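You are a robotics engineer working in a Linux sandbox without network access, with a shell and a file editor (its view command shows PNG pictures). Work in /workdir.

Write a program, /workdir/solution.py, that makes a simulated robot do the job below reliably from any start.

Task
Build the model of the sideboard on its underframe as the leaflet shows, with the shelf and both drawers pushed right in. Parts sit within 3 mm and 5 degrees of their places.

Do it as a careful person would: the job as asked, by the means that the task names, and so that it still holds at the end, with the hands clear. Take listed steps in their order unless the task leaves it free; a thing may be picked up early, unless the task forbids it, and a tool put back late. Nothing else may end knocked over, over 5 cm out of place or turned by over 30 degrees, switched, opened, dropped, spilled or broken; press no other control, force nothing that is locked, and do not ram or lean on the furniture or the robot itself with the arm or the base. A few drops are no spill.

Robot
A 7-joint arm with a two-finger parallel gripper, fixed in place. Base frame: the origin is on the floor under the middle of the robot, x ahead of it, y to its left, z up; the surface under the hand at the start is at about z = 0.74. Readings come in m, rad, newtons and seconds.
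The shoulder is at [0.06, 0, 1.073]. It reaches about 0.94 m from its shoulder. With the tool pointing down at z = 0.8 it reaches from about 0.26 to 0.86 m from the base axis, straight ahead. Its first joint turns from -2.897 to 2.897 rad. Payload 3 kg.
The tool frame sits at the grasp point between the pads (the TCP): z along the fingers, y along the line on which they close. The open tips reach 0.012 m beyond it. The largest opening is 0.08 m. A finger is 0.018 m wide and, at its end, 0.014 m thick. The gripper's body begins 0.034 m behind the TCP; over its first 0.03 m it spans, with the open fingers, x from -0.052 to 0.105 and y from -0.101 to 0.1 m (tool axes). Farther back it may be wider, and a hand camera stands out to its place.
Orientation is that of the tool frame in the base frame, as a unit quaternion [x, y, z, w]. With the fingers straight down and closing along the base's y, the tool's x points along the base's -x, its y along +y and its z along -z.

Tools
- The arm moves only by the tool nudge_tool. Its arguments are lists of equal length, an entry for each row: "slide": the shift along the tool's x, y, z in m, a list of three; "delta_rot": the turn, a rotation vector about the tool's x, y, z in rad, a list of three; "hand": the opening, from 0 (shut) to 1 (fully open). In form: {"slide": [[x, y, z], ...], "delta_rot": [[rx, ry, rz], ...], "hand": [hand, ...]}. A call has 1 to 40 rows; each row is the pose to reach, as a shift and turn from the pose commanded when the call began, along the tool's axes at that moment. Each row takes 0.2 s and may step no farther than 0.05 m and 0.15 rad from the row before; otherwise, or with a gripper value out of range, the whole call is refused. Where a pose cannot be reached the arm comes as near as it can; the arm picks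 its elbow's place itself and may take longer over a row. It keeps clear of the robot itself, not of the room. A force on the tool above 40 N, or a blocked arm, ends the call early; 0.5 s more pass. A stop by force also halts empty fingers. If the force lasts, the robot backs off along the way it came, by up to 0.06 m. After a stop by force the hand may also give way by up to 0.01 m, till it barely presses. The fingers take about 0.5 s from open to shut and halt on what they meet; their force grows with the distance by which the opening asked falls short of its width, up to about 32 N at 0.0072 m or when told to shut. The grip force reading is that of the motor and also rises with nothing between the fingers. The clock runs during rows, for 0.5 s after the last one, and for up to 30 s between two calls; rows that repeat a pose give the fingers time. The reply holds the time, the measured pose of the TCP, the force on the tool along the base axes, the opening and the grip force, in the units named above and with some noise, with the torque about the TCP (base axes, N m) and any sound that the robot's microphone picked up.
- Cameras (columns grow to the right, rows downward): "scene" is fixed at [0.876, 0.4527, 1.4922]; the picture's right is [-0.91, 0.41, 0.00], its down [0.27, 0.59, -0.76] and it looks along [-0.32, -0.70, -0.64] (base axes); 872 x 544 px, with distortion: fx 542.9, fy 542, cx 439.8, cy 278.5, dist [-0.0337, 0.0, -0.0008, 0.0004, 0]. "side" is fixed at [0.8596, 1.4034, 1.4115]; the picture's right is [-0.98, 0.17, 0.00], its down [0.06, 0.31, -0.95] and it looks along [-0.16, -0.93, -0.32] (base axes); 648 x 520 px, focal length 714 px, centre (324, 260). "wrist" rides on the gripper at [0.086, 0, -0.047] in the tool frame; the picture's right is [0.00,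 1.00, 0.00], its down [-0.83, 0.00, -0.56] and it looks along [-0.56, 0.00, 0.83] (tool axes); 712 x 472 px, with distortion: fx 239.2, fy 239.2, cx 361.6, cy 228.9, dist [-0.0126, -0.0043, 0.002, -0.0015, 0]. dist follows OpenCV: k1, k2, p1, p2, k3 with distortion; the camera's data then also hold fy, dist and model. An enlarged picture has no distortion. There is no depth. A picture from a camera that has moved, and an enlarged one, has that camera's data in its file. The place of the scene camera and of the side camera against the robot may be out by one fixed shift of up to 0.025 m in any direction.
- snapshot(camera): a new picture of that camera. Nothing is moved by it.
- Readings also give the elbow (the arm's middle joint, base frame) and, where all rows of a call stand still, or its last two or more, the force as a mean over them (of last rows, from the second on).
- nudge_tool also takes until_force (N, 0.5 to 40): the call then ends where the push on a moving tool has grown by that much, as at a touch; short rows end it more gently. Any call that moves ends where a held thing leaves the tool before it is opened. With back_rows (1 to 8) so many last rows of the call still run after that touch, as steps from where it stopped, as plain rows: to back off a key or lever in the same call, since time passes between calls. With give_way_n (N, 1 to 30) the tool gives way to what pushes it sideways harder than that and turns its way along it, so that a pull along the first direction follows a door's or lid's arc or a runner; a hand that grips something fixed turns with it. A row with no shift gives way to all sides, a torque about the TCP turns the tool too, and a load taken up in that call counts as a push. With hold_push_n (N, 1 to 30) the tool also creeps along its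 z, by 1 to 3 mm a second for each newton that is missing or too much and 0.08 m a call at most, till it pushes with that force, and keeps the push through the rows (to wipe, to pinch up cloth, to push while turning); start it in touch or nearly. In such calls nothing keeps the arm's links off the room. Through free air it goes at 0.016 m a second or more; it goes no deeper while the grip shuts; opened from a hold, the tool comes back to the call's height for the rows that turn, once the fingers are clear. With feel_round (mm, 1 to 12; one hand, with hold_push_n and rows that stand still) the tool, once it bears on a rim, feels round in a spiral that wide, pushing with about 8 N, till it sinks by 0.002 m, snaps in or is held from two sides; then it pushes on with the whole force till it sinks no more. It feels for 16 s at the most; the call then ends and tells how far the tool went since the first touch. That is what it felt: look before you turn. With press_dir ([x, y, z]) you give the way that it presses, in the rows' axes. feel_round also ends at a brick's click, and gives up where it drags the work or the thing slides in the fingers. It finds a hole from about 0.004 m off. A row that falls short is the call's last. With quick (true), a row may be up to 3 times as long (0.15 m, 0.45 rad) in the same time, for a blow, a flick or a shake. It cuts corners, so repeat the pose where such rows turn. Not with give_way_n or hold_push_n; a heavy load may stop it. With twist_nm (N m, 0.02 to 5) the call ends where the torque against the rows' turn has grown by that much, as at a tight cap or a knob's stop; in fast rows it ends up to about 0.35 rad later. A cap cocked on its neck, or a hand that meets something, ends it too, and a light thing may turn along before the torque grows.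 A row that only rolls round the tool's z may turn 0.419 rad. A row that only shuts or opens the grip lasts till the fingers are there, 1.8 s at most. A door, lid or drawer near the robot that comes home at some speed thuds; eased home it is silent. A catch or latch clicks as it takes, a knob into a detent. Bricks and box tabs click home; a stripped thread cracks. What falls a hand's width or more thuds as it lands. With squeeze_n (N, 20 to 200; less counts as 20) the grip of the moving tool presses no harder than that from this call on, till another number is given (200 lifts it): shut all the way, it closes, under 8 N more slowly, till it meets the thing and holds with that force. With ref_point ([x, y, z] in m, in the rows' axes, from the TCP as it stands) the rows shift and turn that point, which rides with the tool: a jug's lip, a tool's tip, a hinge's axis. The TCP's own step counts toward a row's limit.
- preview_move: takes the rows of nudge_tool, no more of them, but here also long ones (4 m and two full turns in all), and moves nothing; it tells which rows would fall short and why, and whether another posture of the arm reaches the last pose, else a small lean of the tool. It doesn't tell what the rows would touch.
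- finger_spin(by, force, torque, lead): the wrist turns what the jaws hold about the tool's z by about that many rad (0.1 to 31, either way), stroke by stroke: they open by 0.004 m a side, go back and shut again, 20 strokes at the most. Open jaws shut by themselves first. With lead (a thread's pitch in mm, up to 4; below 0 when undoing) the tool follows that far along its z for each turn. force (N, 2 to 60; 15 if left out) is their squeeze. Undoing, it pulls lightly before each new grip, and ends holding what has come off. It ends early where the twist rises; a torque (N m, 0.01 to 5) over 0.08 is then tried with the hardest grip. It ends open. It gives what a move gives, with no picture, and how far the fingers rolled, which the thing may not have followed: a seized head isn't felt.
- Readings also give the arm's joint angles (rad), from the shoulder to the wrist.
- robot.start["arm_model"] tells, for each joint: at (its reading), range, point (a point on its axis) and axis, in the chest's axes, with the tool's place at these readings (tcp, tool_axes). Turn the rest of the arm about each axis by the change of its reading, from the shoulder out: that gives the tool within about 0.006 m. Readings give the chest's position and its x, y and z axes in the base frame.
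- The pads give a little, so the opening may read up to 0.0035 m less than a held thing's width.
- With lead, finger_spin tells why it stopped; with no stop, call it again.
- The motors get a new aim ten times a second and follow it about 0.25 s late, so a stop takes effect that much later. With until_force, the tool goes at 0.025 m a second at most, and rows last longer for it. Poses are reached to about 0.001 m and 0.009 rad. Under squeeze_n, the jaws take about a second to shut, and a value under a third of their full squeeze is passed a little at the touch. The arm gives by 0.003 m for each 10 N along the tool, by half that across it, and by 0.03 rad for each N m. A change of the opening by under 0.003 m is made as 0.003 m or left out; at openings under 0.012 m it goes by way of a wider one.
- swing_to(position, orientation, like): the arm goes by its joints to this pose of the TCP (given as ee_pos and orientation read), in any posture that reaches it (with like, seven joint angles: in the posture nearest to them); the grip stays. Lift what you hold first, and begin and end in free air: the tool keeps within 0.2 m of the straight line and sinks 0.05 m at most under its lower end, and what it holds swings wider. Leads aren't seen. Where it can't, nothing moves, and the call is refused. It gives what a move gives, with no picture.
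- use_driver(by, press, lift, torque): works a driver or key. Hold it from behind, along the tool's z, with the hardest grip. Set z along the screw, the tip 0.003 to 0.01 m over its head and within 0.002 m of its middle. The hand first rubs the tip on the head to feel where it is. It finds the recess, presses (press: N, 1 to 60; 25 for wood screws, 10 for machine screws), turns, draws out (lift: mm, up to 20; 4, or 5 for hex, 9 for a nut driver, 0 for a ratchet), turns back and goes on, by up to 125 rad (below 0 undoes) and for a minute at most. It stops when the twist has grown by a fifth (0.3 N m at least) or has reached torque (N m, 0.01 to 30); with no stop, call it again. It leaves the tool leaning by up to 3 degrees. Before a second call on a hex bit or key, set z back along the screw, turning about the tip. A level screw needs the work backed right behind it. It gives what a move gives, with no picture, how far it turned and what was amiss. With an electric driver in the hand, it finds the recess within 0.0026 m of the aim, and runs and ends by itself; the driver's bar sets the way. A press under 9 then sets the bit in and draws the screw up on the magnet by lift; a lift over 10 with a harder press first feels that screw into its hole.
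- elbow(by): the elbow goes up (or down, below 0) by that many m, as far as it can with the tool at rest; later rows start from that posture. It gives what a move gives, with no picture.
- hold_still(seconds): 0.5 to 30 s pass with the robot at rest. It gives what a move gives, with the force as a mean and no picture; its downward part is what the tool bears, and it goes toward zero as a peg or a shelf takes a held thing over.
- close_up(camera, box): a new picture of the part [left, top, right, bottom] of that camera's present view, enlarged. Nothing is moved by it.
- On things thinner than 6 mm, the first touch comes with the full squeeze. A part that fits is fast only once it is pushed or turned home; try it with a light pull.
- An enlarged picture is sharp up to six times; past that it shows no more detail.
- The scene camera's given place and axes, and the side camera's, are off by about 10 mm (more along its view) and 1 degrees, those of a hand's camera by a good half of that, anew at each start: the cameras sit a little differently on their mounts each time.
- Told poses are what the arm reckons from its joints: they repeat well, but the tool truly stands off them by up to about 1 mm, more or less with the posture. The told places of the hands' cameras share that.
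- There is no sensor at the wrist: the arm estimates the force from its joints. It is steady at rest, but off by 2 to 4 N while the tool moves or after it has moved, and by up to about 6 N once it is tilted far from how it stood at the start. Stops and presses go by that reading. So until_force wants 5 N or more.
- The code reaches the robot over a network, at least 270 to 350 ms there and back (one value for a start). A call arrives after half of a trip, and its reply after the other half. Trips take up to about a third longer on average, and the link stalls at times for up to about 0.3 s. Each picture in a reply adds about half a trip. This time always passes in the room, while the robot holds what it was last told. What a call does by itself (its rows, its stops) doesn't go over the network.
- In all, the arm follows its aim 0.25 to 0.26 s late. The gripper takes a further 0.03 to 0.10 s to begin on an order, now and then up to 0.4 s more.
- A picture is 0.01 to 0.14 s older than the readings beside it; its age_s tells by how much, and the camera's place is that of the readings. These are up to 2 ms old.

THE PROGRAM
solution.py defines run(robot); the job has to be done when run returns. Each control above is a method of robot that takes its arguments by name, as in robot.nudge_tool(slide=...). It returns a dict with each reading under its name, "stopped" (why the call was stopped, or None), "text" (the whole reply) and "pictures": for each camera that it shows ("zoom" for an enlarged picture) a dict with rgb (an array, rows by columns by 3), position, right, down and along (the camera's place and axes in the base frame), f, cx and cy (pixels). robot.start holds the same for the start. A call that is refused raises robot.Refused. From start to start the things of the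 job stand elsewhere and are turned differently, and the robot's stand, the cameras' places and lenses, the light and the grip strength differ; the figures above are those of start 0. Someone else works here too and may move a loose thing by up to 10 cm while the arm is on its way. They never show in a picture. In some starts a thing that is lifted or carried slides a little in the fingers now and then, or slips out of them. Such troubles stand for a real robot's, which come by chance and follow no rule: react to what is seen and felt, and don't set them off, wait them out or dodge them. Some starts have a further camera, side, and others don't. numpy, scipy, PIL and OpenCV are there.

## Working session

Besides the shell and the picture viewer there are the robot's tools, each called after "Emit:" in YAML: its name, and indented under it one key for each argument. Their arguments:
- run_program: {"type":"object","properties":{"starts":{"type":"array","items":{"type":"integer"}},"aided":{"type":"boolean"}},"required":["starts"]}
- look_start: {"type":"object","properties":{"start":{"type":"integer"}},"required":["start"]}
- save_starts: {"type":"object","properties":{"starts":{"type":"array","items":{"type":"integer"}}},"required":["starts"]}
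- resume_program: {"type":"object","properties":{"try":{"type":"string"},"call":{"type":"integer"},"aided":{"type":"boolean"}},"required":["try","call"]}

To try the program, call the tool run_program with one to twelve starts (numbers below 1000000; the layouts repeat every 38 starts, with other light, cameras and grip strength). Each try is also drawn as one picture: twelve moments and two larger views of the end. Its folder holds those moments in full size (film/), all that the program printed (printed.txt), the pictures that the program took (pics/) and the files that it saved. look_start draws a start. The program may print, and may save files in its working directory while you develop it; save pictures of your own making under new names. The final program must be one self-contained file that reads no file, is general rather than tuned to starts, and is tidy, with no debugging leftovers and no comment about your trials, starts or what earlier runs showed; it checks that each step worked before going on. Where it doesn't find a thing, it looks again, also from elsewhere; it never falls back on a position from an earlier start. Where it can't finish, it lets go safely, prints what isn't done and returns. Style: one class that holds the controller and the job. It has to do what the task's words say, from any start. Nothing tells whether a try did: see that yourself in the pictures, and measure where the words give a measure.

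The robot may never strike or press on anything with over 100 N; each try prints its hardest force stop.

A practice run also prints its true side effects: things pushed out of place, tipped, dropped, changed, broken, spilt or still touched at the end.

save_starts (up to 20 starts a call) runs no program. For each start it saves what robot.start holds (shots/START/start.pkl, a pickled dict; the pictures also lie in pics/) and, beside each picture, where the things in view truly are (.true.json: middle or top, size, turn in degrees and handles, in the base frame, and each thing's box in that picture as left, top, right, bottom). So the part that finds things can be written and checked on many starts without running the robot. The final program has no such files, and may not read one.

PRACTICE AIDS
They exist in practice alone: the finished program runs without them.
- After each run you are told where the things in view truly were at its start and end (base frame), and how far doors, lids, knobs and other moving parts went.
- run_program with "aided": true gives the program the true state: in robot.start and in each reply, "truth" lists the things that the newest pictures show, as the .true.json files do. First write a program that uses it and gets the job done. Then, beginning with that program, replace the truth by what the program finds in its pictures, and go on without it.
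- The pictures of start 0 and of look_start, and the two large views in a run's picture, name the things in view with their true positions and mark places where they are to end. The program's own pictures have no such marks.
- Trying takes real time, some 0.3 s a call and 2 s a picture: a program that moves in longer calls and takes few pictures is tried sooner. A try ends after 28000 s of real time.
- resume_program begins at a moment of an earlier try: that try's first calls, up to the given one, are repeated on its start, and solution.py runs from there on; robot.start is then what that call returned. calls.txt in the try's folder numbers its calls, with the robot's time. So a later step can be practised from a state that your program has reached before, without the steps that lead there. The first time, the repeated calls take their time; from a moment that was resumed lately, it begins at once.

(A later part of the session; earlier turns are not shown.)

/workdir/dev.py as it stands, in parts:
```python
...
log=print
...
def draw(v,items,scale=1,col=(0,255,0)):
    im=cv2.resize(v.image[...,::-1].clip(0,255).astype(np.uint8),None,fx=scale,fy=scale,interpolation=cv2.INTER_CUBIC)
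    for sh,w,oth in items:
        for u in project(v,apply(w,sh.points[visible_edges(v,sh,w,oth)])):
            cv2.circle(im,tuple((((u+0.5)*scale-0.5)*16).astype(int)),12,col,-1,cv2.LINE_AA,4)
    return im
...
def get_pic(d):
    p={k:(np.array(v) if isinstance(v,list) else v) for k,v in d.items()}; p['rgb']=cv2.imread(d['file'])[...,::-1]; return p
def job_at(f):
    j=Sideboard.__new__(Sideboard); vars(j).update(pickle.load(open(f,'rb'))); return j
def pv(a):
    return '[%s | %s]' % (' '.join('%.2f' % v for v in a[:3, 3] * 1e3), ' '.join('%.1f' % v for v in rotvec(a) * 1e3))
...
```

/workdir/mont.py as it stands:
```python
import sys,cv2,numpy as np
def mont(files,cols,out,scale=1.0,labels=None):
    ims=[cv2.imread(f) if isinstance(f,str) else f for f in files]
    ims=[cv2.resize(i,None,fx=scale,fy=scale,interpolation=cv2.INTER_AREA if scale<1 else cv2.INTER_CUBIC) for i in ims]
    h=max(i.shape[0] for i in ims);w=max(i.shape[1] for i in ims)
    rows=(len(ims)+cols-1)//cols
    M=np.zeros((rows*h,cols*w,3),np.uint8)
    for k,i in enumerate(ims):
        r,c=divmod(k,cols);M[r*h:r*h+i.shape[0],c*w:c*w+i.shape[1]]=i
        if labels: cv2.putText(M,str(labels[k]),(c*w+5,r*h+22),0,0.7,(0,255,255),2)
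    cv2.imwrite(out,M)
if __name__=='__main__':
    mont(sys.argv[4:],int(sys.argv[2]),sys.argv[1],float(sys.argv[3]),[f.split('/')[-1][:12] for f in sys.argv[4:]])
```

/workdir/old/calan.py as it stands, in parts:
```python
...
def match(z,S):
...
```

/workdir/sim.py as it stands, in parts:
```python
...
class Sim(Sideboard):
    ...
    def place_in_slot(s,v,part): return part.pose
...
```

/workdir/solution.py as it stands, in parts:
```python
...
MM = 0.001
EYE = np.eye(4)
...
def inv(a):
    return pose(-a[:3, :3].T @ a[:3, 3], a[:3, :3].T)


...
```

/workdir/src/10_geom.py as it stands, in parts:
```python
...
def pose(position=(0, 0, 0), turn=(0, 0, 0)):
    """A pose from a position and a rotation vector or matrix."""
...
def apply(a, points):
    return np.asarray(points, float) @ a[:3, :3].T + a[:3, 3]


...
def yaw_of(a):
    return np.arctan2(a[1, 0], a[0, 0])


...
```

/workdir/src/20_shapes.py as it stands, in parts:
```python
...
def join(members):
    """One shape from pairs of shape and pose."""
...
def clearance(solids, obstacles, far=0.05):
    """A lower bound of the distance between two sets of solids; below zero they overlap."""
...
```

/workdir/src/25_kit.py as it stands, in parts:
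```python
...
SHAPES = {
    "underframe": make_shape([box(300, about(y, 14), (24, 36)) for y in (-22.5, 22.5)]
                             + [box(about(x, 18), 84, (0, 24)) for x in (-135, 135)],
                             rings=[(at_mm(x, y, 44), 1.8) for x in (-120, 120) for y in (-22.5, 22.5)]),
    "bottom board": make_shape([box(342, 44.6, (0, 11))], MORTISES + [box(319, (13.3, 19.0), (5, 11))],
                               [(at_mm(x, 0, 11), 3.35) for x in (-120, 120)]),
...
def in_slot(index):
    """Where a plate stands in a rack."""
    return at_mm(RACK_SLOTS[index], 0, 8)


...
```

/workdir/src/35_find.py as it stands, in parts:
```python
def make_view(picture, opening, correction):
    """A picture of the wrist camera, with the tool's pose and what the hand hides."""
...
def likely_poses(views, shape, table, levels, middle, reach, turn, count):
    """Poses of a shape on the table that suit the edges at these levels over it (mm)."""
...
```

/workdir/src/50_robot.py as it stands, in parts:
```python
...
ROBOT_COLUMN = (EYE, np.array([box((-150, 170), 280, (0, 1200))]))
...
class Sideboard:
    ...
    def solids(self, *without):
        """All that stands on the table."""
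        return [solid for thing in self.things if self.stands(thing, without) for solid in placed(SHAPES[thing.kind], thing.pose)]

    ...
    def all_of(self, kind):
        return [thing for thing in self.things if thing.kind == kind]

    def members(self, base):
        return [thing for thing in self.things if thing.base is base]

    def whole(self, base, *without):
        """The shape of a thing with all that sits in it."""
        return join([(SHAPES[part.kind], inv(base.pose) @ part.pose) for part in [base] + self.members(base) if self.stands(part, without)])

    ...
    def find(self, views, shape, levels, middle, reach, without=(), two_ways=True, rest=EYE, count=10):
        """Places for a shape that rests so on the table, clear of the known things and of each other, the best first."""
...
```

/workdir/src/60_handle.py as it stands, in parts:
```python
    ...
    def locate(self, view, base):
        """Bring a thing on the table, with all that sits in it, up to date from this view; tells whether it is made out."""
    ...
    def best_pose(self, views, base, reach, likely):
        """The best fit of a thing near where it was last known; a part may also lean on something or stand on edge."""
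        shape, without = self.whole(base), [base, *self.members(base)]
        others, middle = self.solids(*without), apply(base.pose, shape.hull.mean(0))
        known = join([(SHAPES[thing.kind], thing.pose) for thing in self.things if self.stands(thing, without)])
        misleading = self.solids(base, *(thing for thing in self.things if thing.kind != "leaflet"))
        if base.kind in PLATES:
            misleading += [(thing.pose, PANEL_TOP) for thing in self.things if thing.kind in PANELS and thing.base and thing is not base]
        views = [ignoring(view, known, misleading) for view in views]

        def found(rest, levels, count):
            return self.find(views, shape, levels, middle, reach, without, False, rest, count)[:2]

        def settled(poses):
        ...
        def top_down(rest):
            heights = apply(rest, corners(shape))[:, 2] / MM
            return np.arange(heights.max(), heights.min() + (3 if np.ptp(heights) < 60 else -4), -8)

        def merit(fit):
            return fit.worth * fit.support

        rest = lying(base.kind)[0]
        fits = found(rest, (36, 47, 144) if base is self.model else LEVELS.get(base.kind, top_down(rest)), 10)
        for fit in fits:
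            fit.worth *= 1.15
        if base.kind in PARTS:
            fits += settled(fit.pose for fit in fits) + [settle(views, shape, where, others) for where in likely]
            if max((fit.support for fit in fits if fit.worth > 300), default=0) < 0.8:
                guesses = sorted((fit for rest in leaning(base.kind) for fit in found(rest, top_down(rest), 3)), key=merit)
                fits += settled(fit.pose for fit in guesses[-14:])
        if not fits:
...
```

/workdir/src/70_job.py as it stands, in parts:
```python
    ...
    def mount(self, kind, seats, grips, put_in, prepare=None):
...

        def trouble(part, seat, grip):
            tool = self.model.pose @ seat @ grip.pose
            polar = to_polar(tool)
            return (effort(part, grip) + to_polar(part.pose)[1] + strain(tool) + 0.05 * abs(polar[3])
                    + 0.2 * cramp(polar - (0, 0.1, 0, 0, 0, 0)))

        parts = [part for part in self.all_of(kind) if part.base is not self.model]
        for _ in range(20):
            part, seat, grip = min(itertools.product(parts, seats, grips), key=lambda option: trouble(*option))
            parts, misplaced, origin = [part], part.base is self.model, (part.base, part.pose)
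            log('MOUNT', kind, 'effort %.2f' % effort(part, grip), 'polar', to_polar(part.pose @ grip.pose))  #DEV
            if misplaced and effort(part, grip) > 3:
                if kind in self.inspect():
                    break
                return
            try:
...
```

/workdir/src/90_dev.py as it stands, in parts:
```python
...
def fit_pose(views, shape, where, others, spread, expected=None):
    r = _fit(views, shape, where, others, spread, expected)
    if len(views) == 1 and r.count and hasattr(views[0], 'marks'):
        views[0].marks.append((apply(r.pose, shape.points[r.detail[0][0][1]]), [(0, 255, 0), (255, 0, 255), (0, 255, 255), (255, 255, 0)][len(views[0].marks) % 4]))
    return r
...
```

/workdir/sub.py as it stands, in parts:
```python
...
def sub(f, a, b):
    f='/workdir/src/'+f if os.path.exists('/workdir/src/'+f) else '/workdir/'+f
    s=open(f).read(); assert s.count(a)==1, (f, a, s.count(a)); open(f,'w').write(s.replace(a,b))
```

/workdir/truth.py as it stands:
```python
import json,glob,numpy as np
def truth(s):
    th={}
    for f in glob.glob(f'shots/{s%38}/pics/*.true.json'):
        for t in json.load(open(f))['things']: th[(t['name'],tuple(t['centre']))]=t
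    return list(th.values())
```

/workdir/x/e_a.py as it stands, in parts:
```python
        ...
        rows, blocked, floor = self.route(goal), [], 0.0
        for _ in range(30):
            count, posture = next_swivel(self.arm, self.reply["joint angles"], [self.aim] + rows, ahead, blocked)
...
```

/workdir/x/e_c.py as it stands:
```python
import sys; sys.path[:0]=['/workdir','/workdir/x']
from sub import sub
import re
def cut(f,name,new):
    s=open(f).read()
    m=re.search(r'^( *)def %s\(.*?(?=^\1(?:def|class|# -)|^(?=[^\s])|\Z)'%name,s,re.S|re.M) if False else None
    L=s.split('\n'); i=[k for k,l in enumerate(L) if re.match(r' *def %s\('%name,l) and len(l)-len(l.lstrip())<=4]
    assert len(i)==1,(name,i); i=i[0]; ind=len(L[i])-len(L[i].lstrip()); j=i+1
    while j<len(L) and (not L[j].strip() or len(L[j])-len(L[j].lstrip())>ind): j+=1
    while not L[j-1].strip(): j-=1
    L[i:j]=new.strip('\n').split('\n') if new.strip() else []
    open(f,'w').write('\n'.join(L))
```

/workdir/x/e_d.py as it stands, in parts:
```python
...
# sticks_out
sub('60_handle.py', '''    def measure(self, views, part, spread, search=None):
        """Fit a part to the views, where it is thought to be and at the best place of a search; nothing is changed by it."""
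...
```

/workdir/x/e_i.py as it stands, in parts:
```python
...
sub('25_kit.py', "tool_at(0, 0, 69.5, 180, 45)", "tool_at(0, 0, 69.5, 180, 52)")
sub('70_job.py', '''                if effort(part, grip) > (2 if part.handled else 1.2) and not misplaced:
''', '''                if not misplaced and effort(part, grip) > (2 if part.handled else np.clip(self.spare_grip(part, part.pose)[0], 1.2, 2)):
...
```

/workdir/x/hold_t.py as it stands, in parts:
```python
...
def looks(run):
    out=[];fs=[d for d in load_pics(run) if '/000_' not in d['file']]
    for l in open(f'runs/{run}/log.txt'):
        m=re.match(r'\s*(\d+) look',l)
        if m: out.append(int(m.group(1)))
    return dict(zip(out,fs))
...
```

```bash
cd /workdir && sed -n '1085,$p' runs/046_start111/log.txt | grep -v "hardest press of base, trunk or arm so far': '46 N'}$" | grep -E "MOUNT|NOTE|LOST|CK|STEP|SITS|SLOT|stopped|MISS|LEFT|locate underframe" | cut -c1-200 | head -150
```

```text
     LEFT -0.2
MOUNT wide panel effort 0.11 polar [-1.28  0.72  0.83 -0.89 -0.    0.  ]
     SLOT 84 258 [0.23 -25.70 0.02 | 0.7 8.3 15.0]
NOTE again wide panel [-1.18 -0.00 4.90 | 2.5 12.9 -0.5]
NOTE   ... [-1.32 -0.00 5.01 | 4.7 12.8 -1.0]
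     locate underframe sup 0.32 n869 d [0.20 5.09 0.37 | 0.1 0.0 3.6]
     locate underframe sup 0.30 n818 d [-8.02 3.42 0.11 | -0.3 1.6 18.0]
NOTE seek underframe 0.38 [508.20 -362.47 740.35 | 0.2 -2.1 -2587.8] w1771
LOST stopped in row 5: the held thing left the tool; the commanded pose is now the measured one
CK 501 lost real 1861
NOTE seek wide panel 0.77 [429.70 -290.92 778.32 | -1423.2 -784.8 789.7] w785
MOUNT wide panel effort 24.83 polar [-0.69  0.39  0.78  3.27  0.2  -1.56]
NOTE near effort 4.84 [0.00 -29.30 85.00 | -1760.0 -1760.0 -729.0] [-0.69  0.39  0.81  0.13  0.1  -0.78]
NOTE drag [-0.05  0.06  0.  ] [-0.68  0.42  0.83  0.    0.   -0.  ] trouble 1.01 then 0.00
 512 t1100 send n10 {'until_force': 6} err [0.18 -0.96 10.40 | 2.7 -2.7 -0.6] F[1.7, -0.6, 0.9] q-1.1,0.2,0.3,2.6,-0.2,0.3,0.1 w0.0  stopped in row 7: the force on the tool changed by as much as was a
       {'hardest press of base, trunk or arm so far': '46 N', 'stopped in row 7': "the force on the tool changed by as much as was asked; the commanded pose now lies on the row's line, as far along as
NOTE seek wide panel 0.92 [414.34 -256.79 742.83 | -495.1 -1512.2 -495.8] w783
MOUNT wide panel effort 53.29 polar [-0.63  0.36  0.74  1.56 -0.01 -1.57]
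NOTE near effort 4.36 [12.80 0.00 43.50 | 0.0 -959.9 -0.0] [-0.63  0.39  0.76 -0.01  0.    0.61]
NOTE drag [ 0.02 -0.02 -0.  ] [-0.63  0.39  0.76  0.    0.   -0.  ] trouble 0.16 then 0.08
 527 t1132 send n10 {'until_force': 6} err [0.03 -0.10 9.90 | 3.4 1.7 1.7] F[-0.6, 0.9, 1.0] q-0.8,0.4,0.1,2.7,-0.4,0.1,0.3 w0.0  stopped in row 7: the force on the tool changed by as much as was aske
       {'hardest press of base, trunk or arm so far': '46 N', 'stopped in row 7': "the force on the tool changed by as much as was asked; the commanded pose now lies on the row's line, as far along as
NOTE seek wide panel 0.97 [427.55 -271.50 742.73 | -494.1 -1512.1 -494.8] w814
MOUNT wide panel effort 53.23 polar [-0.64  0.38  0.74 -1.57  0.01 -1.57]
NOTE near effort 2.66 [9.80 0.00 76.00 | -2221.4 0.0 2221.4] [-0.64  0.44  0.75  0.   -0.    0.  ]
NOTE drag [ 0.01 -0.   -0.  ] [-0.64  0.41  0.76  0.    0.   -0.  ] trouble 0.16 then 0.08
 538 t1158 send n10 {'until_force': 6} err [0.18 -0.73 9.93 | -0.2 -1.4 -2.0] F[0.5, 0.2, 1.0] q-0.9,0.4,0.2,2.6,-0.5,0.1,0.3 w0.0  stopped in row 8: the force on the tool changed by as much as was as
       {'hardest press of base, trunk or arm so far': '46 N', 'stopped in row 8': "the force on the tool changed by as much as was asked; the commanded pose now lies on the row's line, as far along as
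 539 t1160 send n5 {'hold_push_n': 6} err [-6.71 1.46 0.70 | 0.6 1.9 -0.0] F[1.3, 1.8, 0.8] q-0.9,0.4,0.2,2.6,-0.4,0.2,0.3 w0.0  stopped in row 5: the force on the tool passed its limit at 40 N (the r
       {'hardest press of base, trunk or arm so far': '46 N', 'stopped in row 5': 'the force on the tool passed its limit at 40 N (the readings are from after the stop); the commanded pose is now the 
 540 t1162 send n10 {'until_force': 6} err [0.30 0.00 23.40 | 0.0 0.0 0.0] F[1.8, 0.2, 0.4] q-0.9,0.4,0.2,2.6,-0.4,0.2,0.3 w0.0  stopped in row 2: the force on the tool changed by as much as was asked
       {'hardest press of base, trunk or arm so far': '46 N', 'stopped in row 2': "the force on the tool changed by as much as was asked; the commanded pose now lies on the row's line, as far along as
NOTE seek wide panel 0.98 [429.61 -272.02 742.70 | -493.0 -1512.5 -493.9] w858
MOUNT wide panel effort 53.24 polar [-0.64  0.38  0.74 -1.57  0.01 -1.57]
NOTE near effort 1.75 [9.80 0.00 76.00 | -2221.4 0.0 2221.4] [-0.63  0.44  0.75  0.    0.    0.  ]
NOTE drag [ 0.01 -0.   -0.  ] [-0.63  0.41  0.76  0.    0.   -0.  ] trouble 0.16 then 0.08
 551 t1188 send n10 {'until_force': 6} err [0.37 -0.28 9.67 | 1.4 -0.2 1.9] F[1.4, 0.1, 1.6] q-0.9,0.4,0.2,2.6,-0.5,0.2,0.4 w0.0  stopped in row 7: the force on the tool changed by as much as was aske
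       {'hardest press of base, trunk or arm so far': '46 N', 'stopped in row 7': "the force on the tool changed by as much as was asked; the commanded pose now lies on the row's line, as far along as
NOTE seek wide panel 0.98 [437.01 -272.93 742.72 | -498.2 -1511.1 -498.9] w872
MOUNT wide panel effort 53.18 polar [-0.62  0.39  0.74  1.56 -0.02 -1.57]
NOTE near effort 0.08 [9.80 0.00 76.00 | -2221.4 0.0 2221.4] [-0.63  0.45  0.75 -0.01 -0.    0.  ]
NOTE down lies [-0.16  0.61  0.75  1.53  0.    0.  ] effort 0.12 then 0.12 [-242.92 -105.58 0.51 | -1.3 0.8 -916.3]
LOST stopped in row 24: the held thing left the tool; the commanded pose is now the measured one
CK 569 lost real 2080
NOTE seek wide panel 0.97 [670.36 -82.80 742.87 | 1057.6 -1298.3 1057.4] w834
MOUNT wide panel effort 49.63 polar [-0.26  0.62  0.74  0.06  1.57  0.09]
NOTE near effort 0.12 [12.70 0.00 76.00 | -2902.5 0.0 1202.2] [-0.16  0.61  0.76  1.53 -0.79  0.03]
     LEFT 0.6
MOUNT wide panel effort 0.03 polar [-0.16  0.75  0.83  0.88  0.    0.  ]
     SLOT 601 602 [-0.00 0.02 -0.01 | 0.3 0.1 0.1]
     locate underframe sup 0.33 n859 d [3.76 6.16 -0.23 | -1.5 2.8 2.0]
     locate underframe sup 0.31 n788 d [-9.99 -4.10 0.27 | -1.4 2.4 70.2]
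NOTE seek underframe 0.39 [508.47 -362.57 740.03 | 0.4 -3.6 -2588.3] w1963
LOST stopped in row 12: the held thing left the tool; the commanded pose is now the measured one
CK 614 lost real 2262
NOTE seek wide panel 0.88 [708.08 2.26 742.59 | 1140.5 -1250.8 1141.2] w842
MOUNT wide panel effort 49.74 polar [-0.12  0.65  0.74  0.02  1.57  0.04]
NOTE near effort 0.12 [12.70 0.00 76.00 | -2902.5 0.0 1202.2] [-0.02  0.65  0.76  1.5  -0.78  0.05]
     LEFT -0.0
MOUNT wide panel effort 0.03 polar [-0.16  0.75  0.83  0.88  0.    0.  ]
     SLOT 557 562 [0.00 0.05 0.02 | 0.6 0.1 -0.1]
LOST stopped in row 24: the held thing left the tool; the commanded pose is now the measured one
CK 650 lost real 2398
NOTE seek wide panel 0.64 [349.30 -575.92 770.38 | -646.1 995.6 1344.6] w384
NOTE seek wide panel 0.69 [620.44 -313.19 742.84 | -1604.5 893.9 1604.6] w513
MOUNT wide panel effort 51.82 polar [-0.44  0.58  0.74  1.   -0.85 -1.32]
NOTE near effort 2.71 [-12.70 0.00 76.00 | 0.0 2356.2 0.0] [-0.45  0.58  0.76  2.57 -0.42 -0.66]
NOTE drag [-0.02  0.06  0.  ] [-0.41  0.58  0.76 -0.26  0.   -0.45] trouble 1.92 then 0.10
 667 t1508 send n10 {'until_force': 6} err [0.17 0.02 20.12 | 1.9 -1.5 -3.7] F[2.2, 1.2, 2.1] q-0.4,0.6,-0.0,2.3,-0.1,-0.2,0.3 w0.0  stopped in row 4: the force on the tool changed by as much as was a
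       {'hardest press of base, trunk or arm so far': '46 N', 'stopped in row 4': "the force on the tool changed by as much as was asked; the commanded pose now lies on the row's line, as far along as
 668 t1511 send n11 {'hold_push_n': 6} err [5.68 -3.45 -14.80 | 0.0 0.0 0.0] F[0.5, -3.7, 2.7] q-0.2,0.6,-0.1,2.4,0.0,-0.3,0.3 w0.0  MISS
NOTE seek wide panel 0.92 [570.70 -232.66 743.83 | 559.7 1025.0 -921.5] w358
MOUNT wide panel effort 36.46 polar [-0.49  0.62  0.78  1.03  0.56  0.97]
NOTE near effort 1.63 [-9.80 0.00 76.00 | 2221.4 0.0 2221.4] [-0.44  0.57  0.76 -0.58 -0.26 -0.37]
NOTE drag [-0.02  0.02  0.  ] [-0.41  0.58  0.77 -0.26 -0.   -0.45] trouble 0.19 then 0.09
 678 t1548 send n10 {'until_force': 6} err [0.44 0.18 9.80 | -3.7 -2.3 -1.8] F[1.2, 1.5, 0.7] q-0.4,0.6,0.1,2.3,0.2,-0.3,0.1 w0.0  stopped in row 8: the force on the tool changed by as much as was ask
       {'hardest press of base, trunk or arm so far': '46 N', 'stopped in row 8': "the force on the tool changed by as much as was asked; the commanded pose now lies on the row's line, as far along as
NOTE seek wide panel 0.85 [571.05 -233.03 741.07 | 505.8 908.5 -929.4] w463
```

```bash
cd /workdir && grep -H "NOTE seek underframe" runs/0[34]*/log.txt | cut -c1-150; ls runs/046_start111/seek*; grep -n "locate underframe" runs/046_start111/log.txt | tail -12 | cut -c1-140; grep -n "def likely_poses" -A45 src/35_find.py; grep -n "def ignoring" -A14 src/*.py | cut -c1-220
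```

```text
runs/030_start16/log.txt:NOTE seek underframe 0.66 [497.02 -405.69 739.96 | -1.7 -0.0 -2219.4]
runs/030_start16/log.txt:NOTE seek underframe 0.67 [496.88 -405.68 739.89 | -2.6 -0.5 -2220.3]
runs/030_start16/log.txt:NOTE seek underframe 0.38 [490.16 -401.24 739.99 | 1.6 0.4 903.7]
runs/030_start16/log.txt:NOTE seek underframe 0.39 [490.03 -401.08 739.88 | 2.7 2.5 902.9]
runs/031_start18/log.txt:NOTE seek underframe None
runs/031_start18/log.txt:NOTE seek underframe None
runs/031_start27/log.txt:NOTE seek underframe 0.28 [376.66 455.80 740.05 | 0.0 -0.9 2139.0]
runs/031_start27/log.txt:NOTE seek underframe None
runs/031_start32/log.txt:NOTE seek underframe 0.37 [655.41 -66.01 739.99 | -1.8 -1.7 -1624.2]
runs/031_start32/log.txt:NOTE seek underframe None
runs/031_start32/log.txt:NOTE seek underframe 0.38 [652.06 -69.54 739.78 | 0.2 0.3 -1556.4]
runs/031_start32/log.txt:NOTE seek underframe None
runs/031_start37/log.txt:NOTE seek underframe None
runs/031_start37/log.txt:NOTE seek underframe None
runs/046_start111/log.txt:NOTE seek underframe 0.38 [508.20 -362.47 740.35 | 0.2 -2.1 -2587.8] w1771
runs/046_start111/log.txt:NOTE seek underframe 0.39 [508.47 -362.57 740.03 | 0.4 -3.6 -2588.3] w1963
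runs/046_start111/seek0034.pkl
runs/046_start111/seek0496.pkl
runs/046_start111/seek0509.pkl
runs/046_start111/seek0522.pkl
runs/046_start111/seek0535.pkl
runs/046_start111/seek0548.pkl
runs/046_start111/seek0559.pkl
runs/046_start111/seek0577.pkl
runs/046_start111/seek0613.pkl
runs/046_start111/seek0622.pkl
runs/046_start111/seek0658.pkl
runs/046_start111/seek0664.pkl
runs/046_start111/seek0675.pkl
runs/046_start111/seek0686.pkl
485:     locate underframe sup 0.89 n768 d [0.05 -0.11 0.25 | 0.1 1.1 -1.8]
510:     locate underframe sup 0.83 n1026 d [0.24 0.38 -0.20 | 0.7 -1.9 0.2]
527:     locate underframe sup 0.87 n999 d [-0.45 -0.34 0.09 | -0.9 1.6 0.7]
552:     locate underframe sup 0.81 n1029 d [0.06 0.63 -0.33 | 2.0 0.4 -0.1]
569:     locate underframe sup 0.89 n1141 d [0.14 -0.18 0.05 | -0.6 -0.3 0.0]
658:     locate underframe sup 0.72 n848 d [0.02 -0.08 -0.15 | -0.7 0.8 0.7]
713:     locate underframe sup 0.71 n848 d [-0.06 -0.31 0.14 | -1.1 0.9 -0.3]
768:     locate underframe sup 0.70 n837 d [-0.02 0.34 -0.41 | 0.5 -0.7 -0.1]
1129:     locate underframe sup 0.32 n869 d [0.20 5.09 0.37 | 0.1 0.0 3.6]
1130:     locate underframe sup 0.30 n818 d [-8.02 3.42 0.11 | -0.3 1.6 18.0]
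1411:     locate underframe sup 0.33 n859 d [3.76 6.16 -0.23 | -1.5 2.8 2.0]
1412:     locate underframe sup 0.31 n788 d [-9.99 -4.10 0.27 | -1.4 2.4 70.2]
151:def likely_poses(views, shape, table, levels, middle, reach, turn, count):
152-    """Poses of a shape on the table that suit the edges at these levels over it (mm)."""
153-    points, along = shape.points, shape.along
154-    radius = norm(points[:, :2]).max()
155-    cell = max(2 * MM, radius / 70)
156-    layers = []
157-    for level in np.array(levels) * MM:
158-        grid = level_grid(middle, (fft.next_fast_len(int(2 * (reach + radius) / cell)) - 0.5) * cell / 2, cell, table + level)
159-        chosen = (np.abs(points[:, 2] - level) < 4 * MM) & (np.abs(along[:, 2]) < 0.9)
160-        if chosen.any():
161-            layers.append((fft.fft2(level_edges(views, grid)), points[chosen, 0] + 1j * points[chosen, 1],
162-                           -np.exp(2j * np.arctan2(along[chosen, 1], along[chosen, 0]))))
163-    best, best_yaw = np.full(grid.shape[:2], -np.inf), np.zeros(grid.shape[:2])
164-    for yaw in np.arange(0, turn, min(2.5 * cell / radius, 0.08)):
165-        spectrum = 0
166-        for edges, spots, angles in layers:
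167-            pattern = np.zeros(edges.shape, np.complex64)
168-            cells = spots * np.exp(1j * yaw) / cell
169-            np.add.at(pattern, (np.rint(cells.real).astype(int), np.rint(cells.imag).astype(int)), angles * np.exp(2j * yaw))
170-            spectrum = spectrum + edges * fft.fft2(pattern).conj()
171-        score = fft.ifft2(spectrum).real
172-        best_yaw[score > best] = yaw
173-        best = np.maximum(best, score)
174-    best[norm(grid[..., :2] - middle[:2]) > reach] = -np.inf
175-    poses = []
176-    for _ in range(count):
177-        peak = np.unravel_index(best.argmax(), best.shape)
178-        poses.append(flat(*grid[peak][:2], table, best_yaw[peak]))
179-        best[norm(grid[..., :2] - grid[peak][:2]) < max(radius / 6, 0.02)] = -np.inf
180-    return poses
181-
182-
src/35_find.py:33:def ignoring(view, shape, solids):
src/35_find.py-34-    """The view without the edges of a shape in the base frame, and without all that these solids cover."""
src/35_find.py-35-    ignored = drawn(view, shape, EYE, visible_edges(view, shape, EYE, []), 2) + (covered(view, solids, 2.0) > 0.1)
src/35_find.py-36-    return SimpleNamespace(**{**vars(view), "ignored": ignored})
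src/35_find.py-37-
src/35_find.py-38-
src/35_find.py-39-def top_view(view, grid):
src/35_find.py-40-    """The picture as if all that it shows lay on the grid, and where that is in sight."""
src/35_find.py-41-    pixels = project(view, grid).astype(np.float32)
src/35_find.py-42-    return sample(view.image, pixels), in_picture(view, pixels) & (sample(covered(view, view.hand, 0.2), pixels) < 0.1)
src/35_find.py-43-
src/35_find.py-44-
src/35_find.py-45-def brightness(views, points, others):
src/35_find.py-46-    """The mean brightness of each row of points, over the views that show them all."""
src/35_find.py-47-    found = []
```

```bash
cd /workdir && cat > /tmp/sk.py <<'E'
import sys; sys.path[:0]=['/workdir','/workdir/x']
from dev import *
import dev; dev.log=lambda *a:None
run='046_start111'
ims=[]
for f in ('seek0496','seek0613'):
    views,things,k,likely,table=pickle.load(open(f'runs/{run}/{f}.pkl','rb'))
    j=job_at(f'runs/{run}/ck0296.pkl'); j.things=things; j.model=base=things[k]; j.table=table
    j.held=[t for t in things if t.kind=='wide panel' and t.base is None][0]
    print(base.kind,pv(base.pose),len(views),[ (t.kind) for t in j.members(base)])
    sh=j.whole(base); without=[base,*j.members(base)]; others=j.solids(*without)
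    middle=apply(base.pose,sh.hull.mean(0))
    t=time.time()
    for lv in ((36,47,144),(47,133),(47,133,144),(47,135,141)):
        g=likely_poses(views,sh,table,lv,middle,0.16,2*np.pi,6)
        print(lv,[ '%.0f %.0f %.2f c%.0f'%(*p[:2,3]*1000,yaw_of(p),1000*clearance([(p,sh.hull[None])],others+[ROBOT_COLUMN])) for p in g])
    print(np.unique(np.round(sh.points[np.abs(sh.along[:,2])<0.9,2]*1000),return_counts=True))
    fit=j.best_pose(views,base,0.16,())
    print(fit.support,pv(fit.pose),time.time()-t)
    ims.append(np.hstack([draw(v,[(sh,fit.pose,others)]) for v in views[:3]]))
cv2.imwrite('/tmp/c111.png',np.vstack(ims))
E
python3 /tmp/sk.py
```

```text
underframe [540.32 -365.14 739.86 | -1.1 -1.5 -2435.3] 3 ['bottom board', 'bottom board', 'grooved upright', 'grooved upright', 'upright', 'upright', 'upright', 'wide panel', 'narrow panel', 'narrow panel']
(36, 47, 144) ['531 -400 0.57 c-12', '508 -362 0.57 c8', '604 -354 -2.57 c-39', '460 -445 -2.57 c-39', '591 -311 -2.57 c-39', '435 -407 0.57 c-30']
(47, 133) ['531 -400 -2.60 c-12', '460 -445 -2.57 c-39', '597 -357 0.57 c-38', '670 -314 -2.60 c-39', '513 -369 0.54 c5', '619 -337 0.61 c-39']
(47, 133, 144) ['531 -400 -2.60 c-12', '460 -445 -2.57 c-39', '597 -359 -2.57 c-37', '670 -314 -2.60 c-39', '508 -364 0.57 c5', '619 -339 0.57 c-39']
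(47, 135, 141) ['531 -400 -2.60 c-12', '460 -445 -2.57 c-39', '599 -359 -2.57 c-39', '670 -316 -2.60 c-39', '513 -369 0.50 c9', '619 -337 0.57 c-39']
(array([  0.,  24.,  36.,  41.,  44.,  47.,  87.,  93., 133., 135., 143.]), array([ 120,  564, 1220,  462,   40, 1454,  100,  100,  430,  130,  240]))
0.3822379881675922 [508.20 -362.47 740.35 | 0.2 -2.1 -2587.8] 3.2192530632019043
underframe [540.32 -365.14 739.86 | -1.1 -1.5 -2435.3] 3 ['bottom board', 'bottom board', 'grooved upright', 'grooved upright', 'upright', 'upright', 'upright', 'wide panel', 'narrow panel', 'narrow panel']
(36, 47, 144) ['531 -400 -2.60 c-12', '508 -364 0.57 c5', '460 -445 -2.60 c-39', '604 -354 -2.57 c-39', '581 -319 -2.57 c-39', '435 -410 0.57 c-32']
(47, 133) ['531 -400 -2.60 c-12', '460 -445 -2.57 c-39', '599 -359 -2.57 c-39', '662 -316 -2.57 c-39', '513 -369 0.54 c5', '602 -329 0.75 c-39']
(47, 133, 144) ['531 -400 -2.60 c-12', '460 -445 -2.57 c-39', '599 -359 -2.57 c-39', '670 -314 -2.57 c-39', '508 -364 0.57 c5', '624 -483 -1.03 c-140']
(47, 135, 141) ['531 -400 -2.60 c-12', '460 -445 -2.57 c-39', '599 -359 -2.57 c-39', '670 -316 -2.60 c-39', '508 -364 0.57 c5', '624 -483 -1.03 c-140']
(array([  0.,  24.,  36.,  41.,  44.,  47.,  87.,  93., 133., 135., 143.]), array([ 120,  564, 1220,  462,   40, 1454,  100,  100,  430,  130,  240]))
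0.39184492732363985 [508.47 -362.57 740.03 | 0.4 -3.6 -2588.3] 3.2012884616851807
```

View /tmp/c111.png

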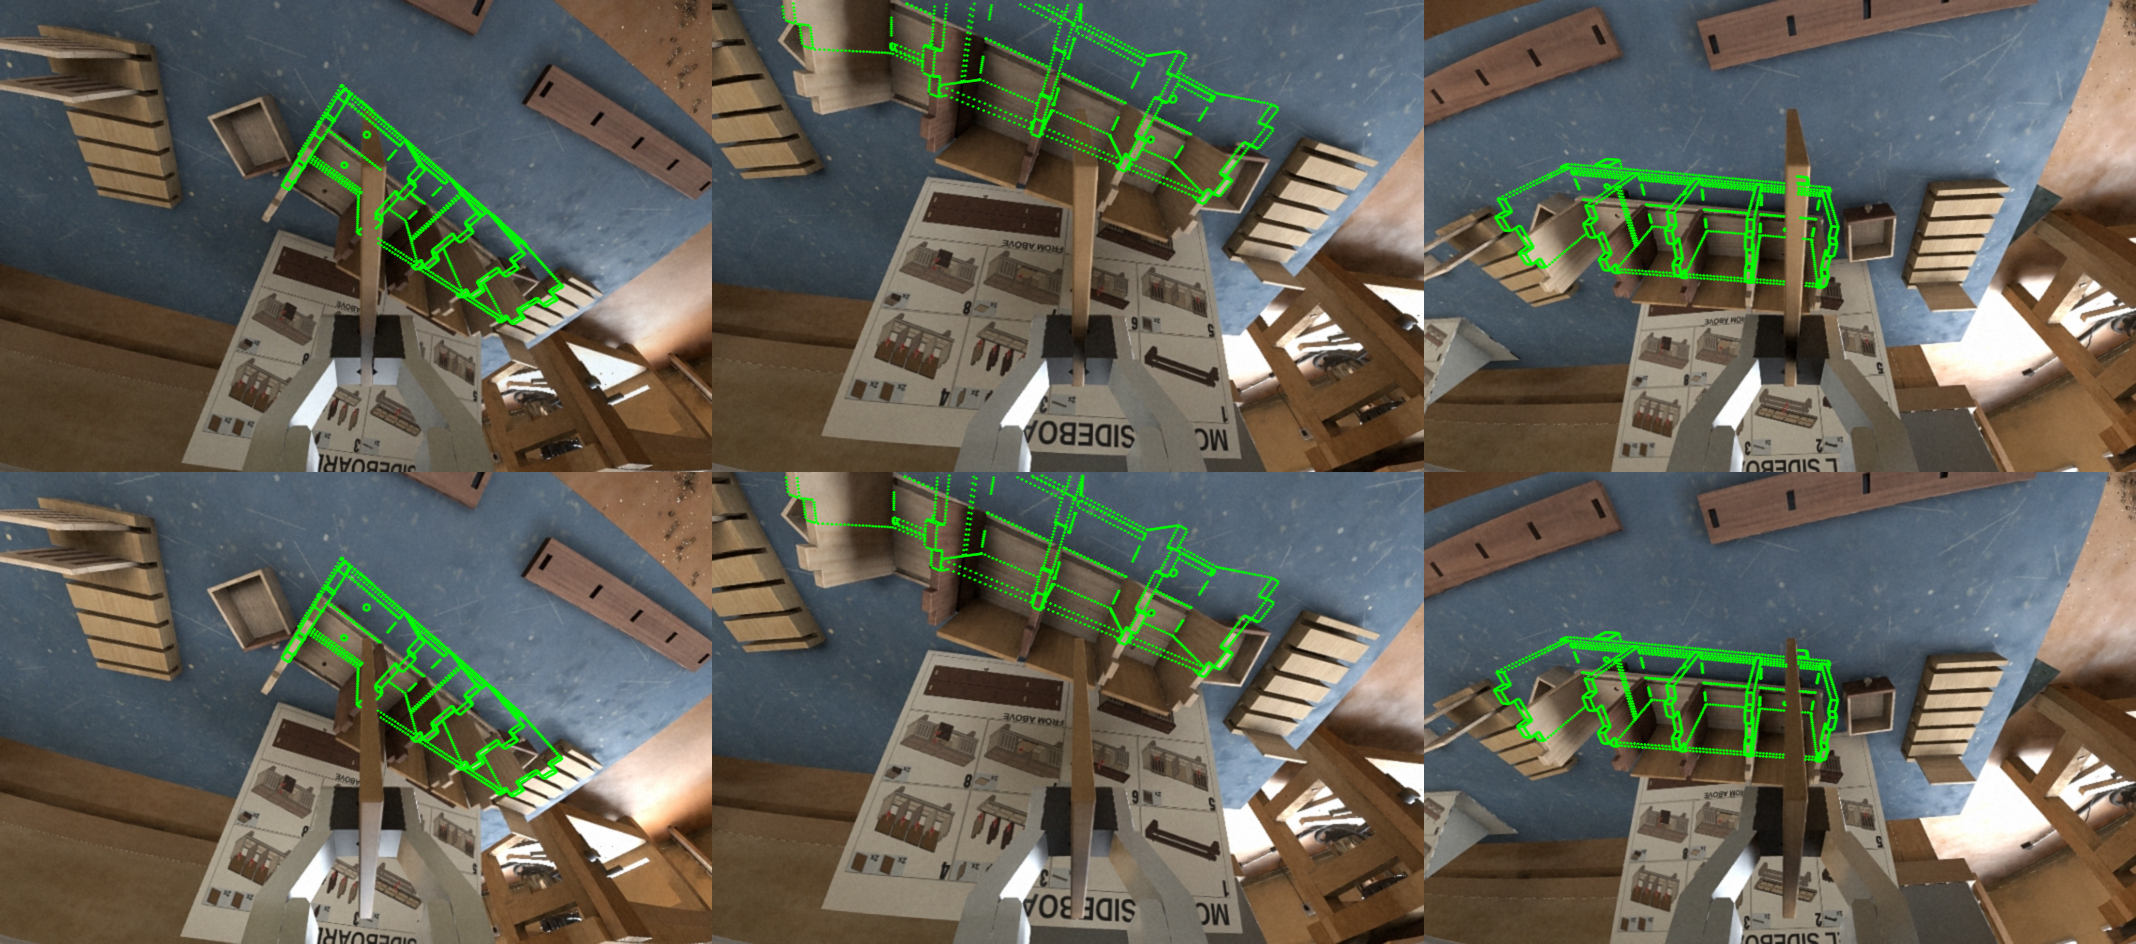

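```bash
cd /workdir && python3 - <<'E'
import sys; sys.path[:0]=['/workdir','/workdir/x']
from e_c import sub, cut
sub('60_handle.py','''            return self.find(views, shape, levels, middle, reach, without, False, rest, count)[:2]
''','''            return self.find(views, shape, levels, middle, reach, self.things if is_model else without, is_model, rest, count)[:2]
''')
sub('60_handle.py','''        shape, without = self.whole(base), [base, *self.members(base)]
''','''        shape, without, is_model = self.whole(base), [base, *self.members(base)], base is self.model
''')
sub('60_handle.py','(36, 47, 144) if base is self.model else','(36, 47, 144) if is_model else')
sub('70_job.py','for _ in range(20):','for _ in range(30):')
E
python3 /tmp/sk.py | grep -v "^("
cat > /tmp/v112.py <<'E'
import sys; sys.path[:0]=['/workdir','/workdir/x']
from dev import *
import dev
import re
from hold_t import looks
ims=[]
run='046_start111'
L=looks(run); lines=open(f'runs/{run}/log.txt').read().split('\n')
calls=[]
for i,l in enumerate(lines):
    if 'SLOT' in l: calls.append([int(m.group(1)) for x in lines[:i] for m in [re.match(r'\s*(\d+) look',x)] if m][-1])
print(calls)
cases=[(run,'0296',c) for c in calls[:7]]+[('044_start65','0301',323)]
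for run,ck,call in cases:
    L=looks(run)
    j=job_at(f'runs/{run}/ck{ck}.pkl')
    part=[p for p in j.all_of('wide panel') if p.base is not j.model][0]; rack=part.base
    v=make_view(get_pic(L[call]),0.0146,j.correction)
    part.seat=in_slot(2); part.pose=rack.pose@part.seat; part.handled=True
    dev.log=lambda *a:None
    ok=j.locate(v,rack); t=time.time()
    dev.log=print
    p=j.place_in_slot(v,part); print(call,ok,pv(inv(rack.pose@part.seat)@p),time.time()-t)
    ims.append(cv2.resize(draw(v,[(SHAPES['wide panel'],p,j.solids(part))],1),(534,354)))
cv2.imwrite('/tmp/b112.png',np.vstack([np.hstack(ims[:4]),np.hstack(ims[4:])]))
E
python3 /tmp/v112.py
```

```text
underframe [540.32 -365.14 739.86 | -1.1 -1.5 -2435.3] 3 ['bottom board', 'bottom board', 'grooved upright', 'grooved upright', 'upright', 'upright', 'upright', 'wide panel', 'narrow panel', 'narrow panel']
0.7520351920175489 [531.93 -400.66 740.27 | 0.1 -1.6 -2586.5] 5.200963020324707
underframe [540.32 -365.14 739.86 | -1.1 -1.5 -2435.3] 3 ['bottom board', 'bottom board', 'grooved upright', 'grooved upright', 'upright', 'upright', 'upright', 'wide panel', 'narrow panel', 'narrow panel']
0.7714183060263101 [532.12 -400.81 740.13 | 0.6 -2.5 -2586.8] 5.224384546279907
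[144, 178, 212, 322, 390, 408, 426, 444, 462, 480, 600, 644]
     likeliest 0.0:0.00/0/3231 17.0:0.00/0/3231
     SLOT 0 0 [0.00 -42.00 0.00 | 0.0 -140.0 -0.0]
144 False [0.00 0.00 0.00 | 0.0 0.0 0.0] 0.2556161880493164
     likeliest 0.0:0.00/0/4088 17.0:0.00/0/4088
     SLOT 0 0 [0.00 -42.00 0.00 | 0.0 -140.0 -0.0]
178 False [0.00 0.00 0.00 | 0.0 0.0 0.0] 0.26214003562927246
     likeliest 0.0:0.00/0/5056 17.0:0.00/0/5056
     SLOT 0 0 [0.00 -42.00 0.00 | 0.0 -140.0 -0.0]
212 False [0.00 0.00 0.00 | 0.0 0.0 0.0] 0.257843017578125
     SLOT 88 562 [0.26 -0.12 0.01 | 1.3 -50.6 2.3]
322 True [0.40 0.13 0.02 | 1.4 -51.9 -0.1] 0.7799196243286133
     likeliest 0.0:0.15/-362/4858 15.5:0.19/-93/5366
     SLOT -93 74 [-1.28 -22.22 0.08 | -1.1 0.8 31.7]
390 True [-0.86 -0.46 -0.01 | -0.1 175.0 -6.0] 0.8419167995452881
     SLOT 4 202 [0.19 -1.77 0.09 | -0.5 48.1 9.9]
408 True [-0.93 -2.06 0.06 | -0.0 53.7 -1.1] 0.7823901176452637
     SLOT 297 305 [0.04 -0.01 -0.01 | -0.0 -0.4 -0.7]
426 True [-0.58 -0.76 -0.05 | -0.2 2.7 0.8] 0.7777509689331055
     SLOT 237 668 [0.08 31.68 0.06 | 0.0 -1.0 0.3]
323 True [-0.15 33.78 0.04 | -0.2 0.2 -0.8] 0.7915229797363281
```

View /tmp/b112.png

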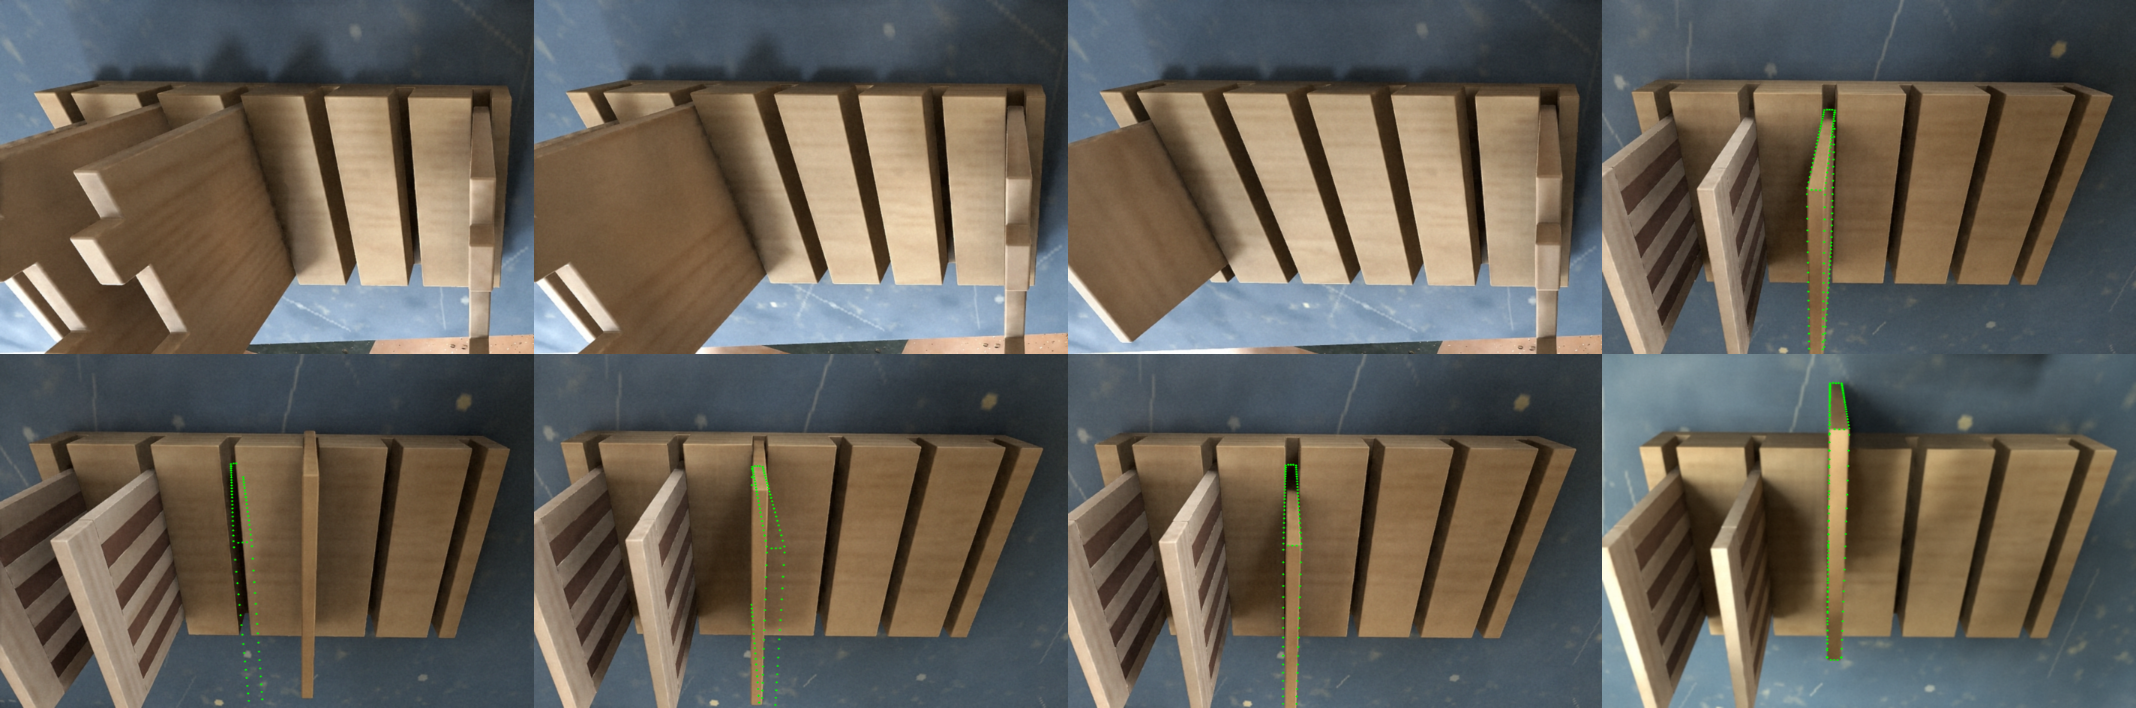

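```bash
cd /workdir && grep -n "def like_poses" -A10 src/25_kit.py; grep -n "def spare_grips" -A28 src/25_kit.py; cat > /tmp/v113.py <<'E'
import sys; sys.path[:0]=['/workdir','/workdir/x']
from dev import *
import dev
from hold_t import looks
dev.log=lambda *a:None
ims=[]
run='046_start111'
for run,ck,call in [(run,'0296',c) for c in (322,390,408,426,444,462,480)]+[('044_start65','0301',323)]:
    L=looks(run)
    j=job_at(f'runs/{run}/ck{ck}.pkl')
    part=[p for p in j.all_of('wide panel') if p.base is not j.model][0]; rack=part.base
    v=make_view(get_pic(L[call]),0.0146,j.correction)
    k=min(range(6),key=lambda k:abs(apply(inv(v.tool),(rack.pose@in_slot(k))[:3,3])[1]))
    part.seat=in_slot(k); part.pose=rack.pose@part.seat
    j.locate(v,rack); sh=SHAPES['wide panel']; oth=j.solids(part); spread=np.array([1.3, 2, 0.2, 2, 104, 14]) * MM
    side=pose((0,0,0.0383),(np.pi/2,0,0))@pose((0,0,-0.047))
    out=[]
    for rest in (EYE,side):
        s2=join([(sh,rest)])
        f=max((fit_pose([v],s2,part.pose@pose((0,y*MM,0),(0,lean,0)),oth,spread) for y in range(-42,43,3) for lean in (-0.14,-0.055,0,0.055,0.14)),key=lambda f:f.worth)
        out.append((f.worth,f.support,f.pose@rest,pv(inv(part.pose)@f.pose)))
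    print(call,k,[ '%.0f %.2f %s'%(o[0],o[1],o[3]) for o in out])
    ims.append(cv2.resize(draw(v,[(sh,max(out,key=lambda o:o[0])[2],oth)],1),(534,354)))
cv2.imwrite('/tmp/b113.png',np.vstack([np.hstack(ims[:4]),np.hstack(ims[4:])]))
E
python3 /tmp/v113.py
```

```text
107:def like_poses(kind):
108-    """The turns of a part that change nothing: a plate may stand on either end."""
109-    return [EYE, pose((0, 0, SHAPES[kind].hull[1, 2]), (np.pi, 0, 0))][:1 + (kind in PLATES)]
110-
111-
112-def lying(kind, roll=0, pitch=0, height=0):
113-    """Poses of a part with its middle over the origin and its lowest corner so high; a plate's top end is toward -y."""
114-    faces = [pose(turn=[[0, -side, 0], [0, 0, -1], [side, 0, 0]]) for side in (1, -1)] if kind in PLATES else [EYE]
115-    turns = [pose(turn=np.radians((roll, pitch, 0))) @ face for face in faces]
116-    spots = [apply(turn, corners(SHAPES[kind])) for turn in turns]
117-    return [shifted(turn, (*-points.mean(0)[:2], height * MM - points[:, 2].min())) for turn, points in zip(turns, spots)]
71:def spare_grips(kind):
72-    """Grips by which to move a part that stands or lies badly."""
73-    if "board" in kind:
74-        return [grip for depth in (9, 4.5) for off_middle in (0, 35, 70, 105) for grip in board_grips(depth, off_middle)]
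75-    if kind == "drawer":
76-        places = ([(0, y, 90, 69.8) for y in (0, -25, 25)] + [(x, y, 90, 4) for x in (-32.9, 32.9) for y in (-10, 10)]
77-                  + [(x, y, 0, width) for x in (-18, 18) for y, width in ((38, 4), (-37.5, 5))])
78-        return [make_grip(tool_at(x, y, 33, yaw + turn, lean), width, 11, 0.2 * (width < 10))
79-                for x, y, yaw, width in places for turn in (0, 180) for lean in (0, 20, -20, 30)]
80-    thickness, width, height = np.ptp(SHAPES[kind].hull, axis=0) / MM
81-    shoulder = height - 10.5 * ("upright" in kind)
82-    on_faces = [tool_at(0, side * (width / 2 - 9), shoulder - 9, yaw, 45 * side * np.sign(yaw)) for side in (1, -1) for yaw in (90, -90)]
83-    width, standing, places, inward = (61, 109.5, [106.3], 0.2) if "upright" in kind else (width, height - 6, [height - 18, height / 2], 0)
84-    on_edges = []
85-    for side, yaw in ((1, 0), (-1, 180)):
86-        on_edges += [tool_at(side * inward * lean, 0, standing, yaw, lean) for lean in (15, 20, 25, 30, 35)]
87-        on_edges += [tool_at(-side * (lift - thickness / 2), 0, place - deeper, yaw, -lean) @ turn for place in places
88-                     for lean, lift, deeper, turn in ((45, 15.2, 0, EYE), (90, 12.3, 0, EYE), (90, 12.3, 0, HALF_TURN), (125, 15.3, 3.5, HALF_TURN))
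89-                     if lean > 45 or place > height / 2]
90-    return [make_grip(tool, width, 10) for tool in on_edges] + [make_grip(tool, thickness, 14, 0.9) for tool in on_faces]
91-
92-
93-def next_grip(kind, rest):
94-    """The tool pose by which a part is best taken again from where it is put down to rest."""
95-    if kind not in PLATES:
96-        return (drawer_grips(22) if kind == "drawer" else board_grips(9))[0].pose
97-    return rest @ (SHELF_GRIPS if kind == "shelf" else face_grips(kind))[0].pose if rest[2, 2] > 0.5 else tool_at(0, -45, 15, -90, 45)
98-
99-
322 2 ['562 0.61 [0.40 0.13 0.02 | 1.4 -51.9 -0.1]', '773 0.68 [0.31 -13.12 0.04 | 0.6 -70.0 -1.9]']
390 3 ['213 0.58 [-1.04 -32.45 -0.00 | 0.1 13.4 5.0]', '626 0.59 [-0.49 5.61 0.03 | -0.2 3.1 2.6]']
408 2 ['252 0.35 [2.12 24.73 0.04 | 0.2 -76.2 4.3]', '578 0.58 [0.08 0.39 0.01 | 1.8 -3.9 2.3]']
426 2 ['364 0.57 [0.66 -8.05 -0.03 | -0.1 -10.4 -1.8]', '540 0.72 [-0.37 -16.89 0.03 | 1.6 9.0 0.8]']
444 2 ['272 0.37 [2.50 17.55 0.13 | -0.9 -74.9 8.9]', '612 0.58 [0.40 8.43 -0.04 | 2.3 -2.0 6.5]']
462 2 ['258 0.32 [1.72 26.98 0.02 | 0.1 -70.3 5.0]', '543 0.57 [0.10 -3.31 0.01 | 1.6 -2.2 -6.5]']
480 2 ['257 0.60 [-0.79 -25.06 0.01 | 0.7 9.3 0.3]', '520 0.54 [-0.84 2.58 -0.03 | -0.8 9.4 -0.1]']
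323 2 ['668 0.61 [-0.15 33.78 0.04 | -0.2 0.2 -0.8]', '415 0.40 [-0.23 26.95 0.01 | 0.2 75.4 -2.4]']
```

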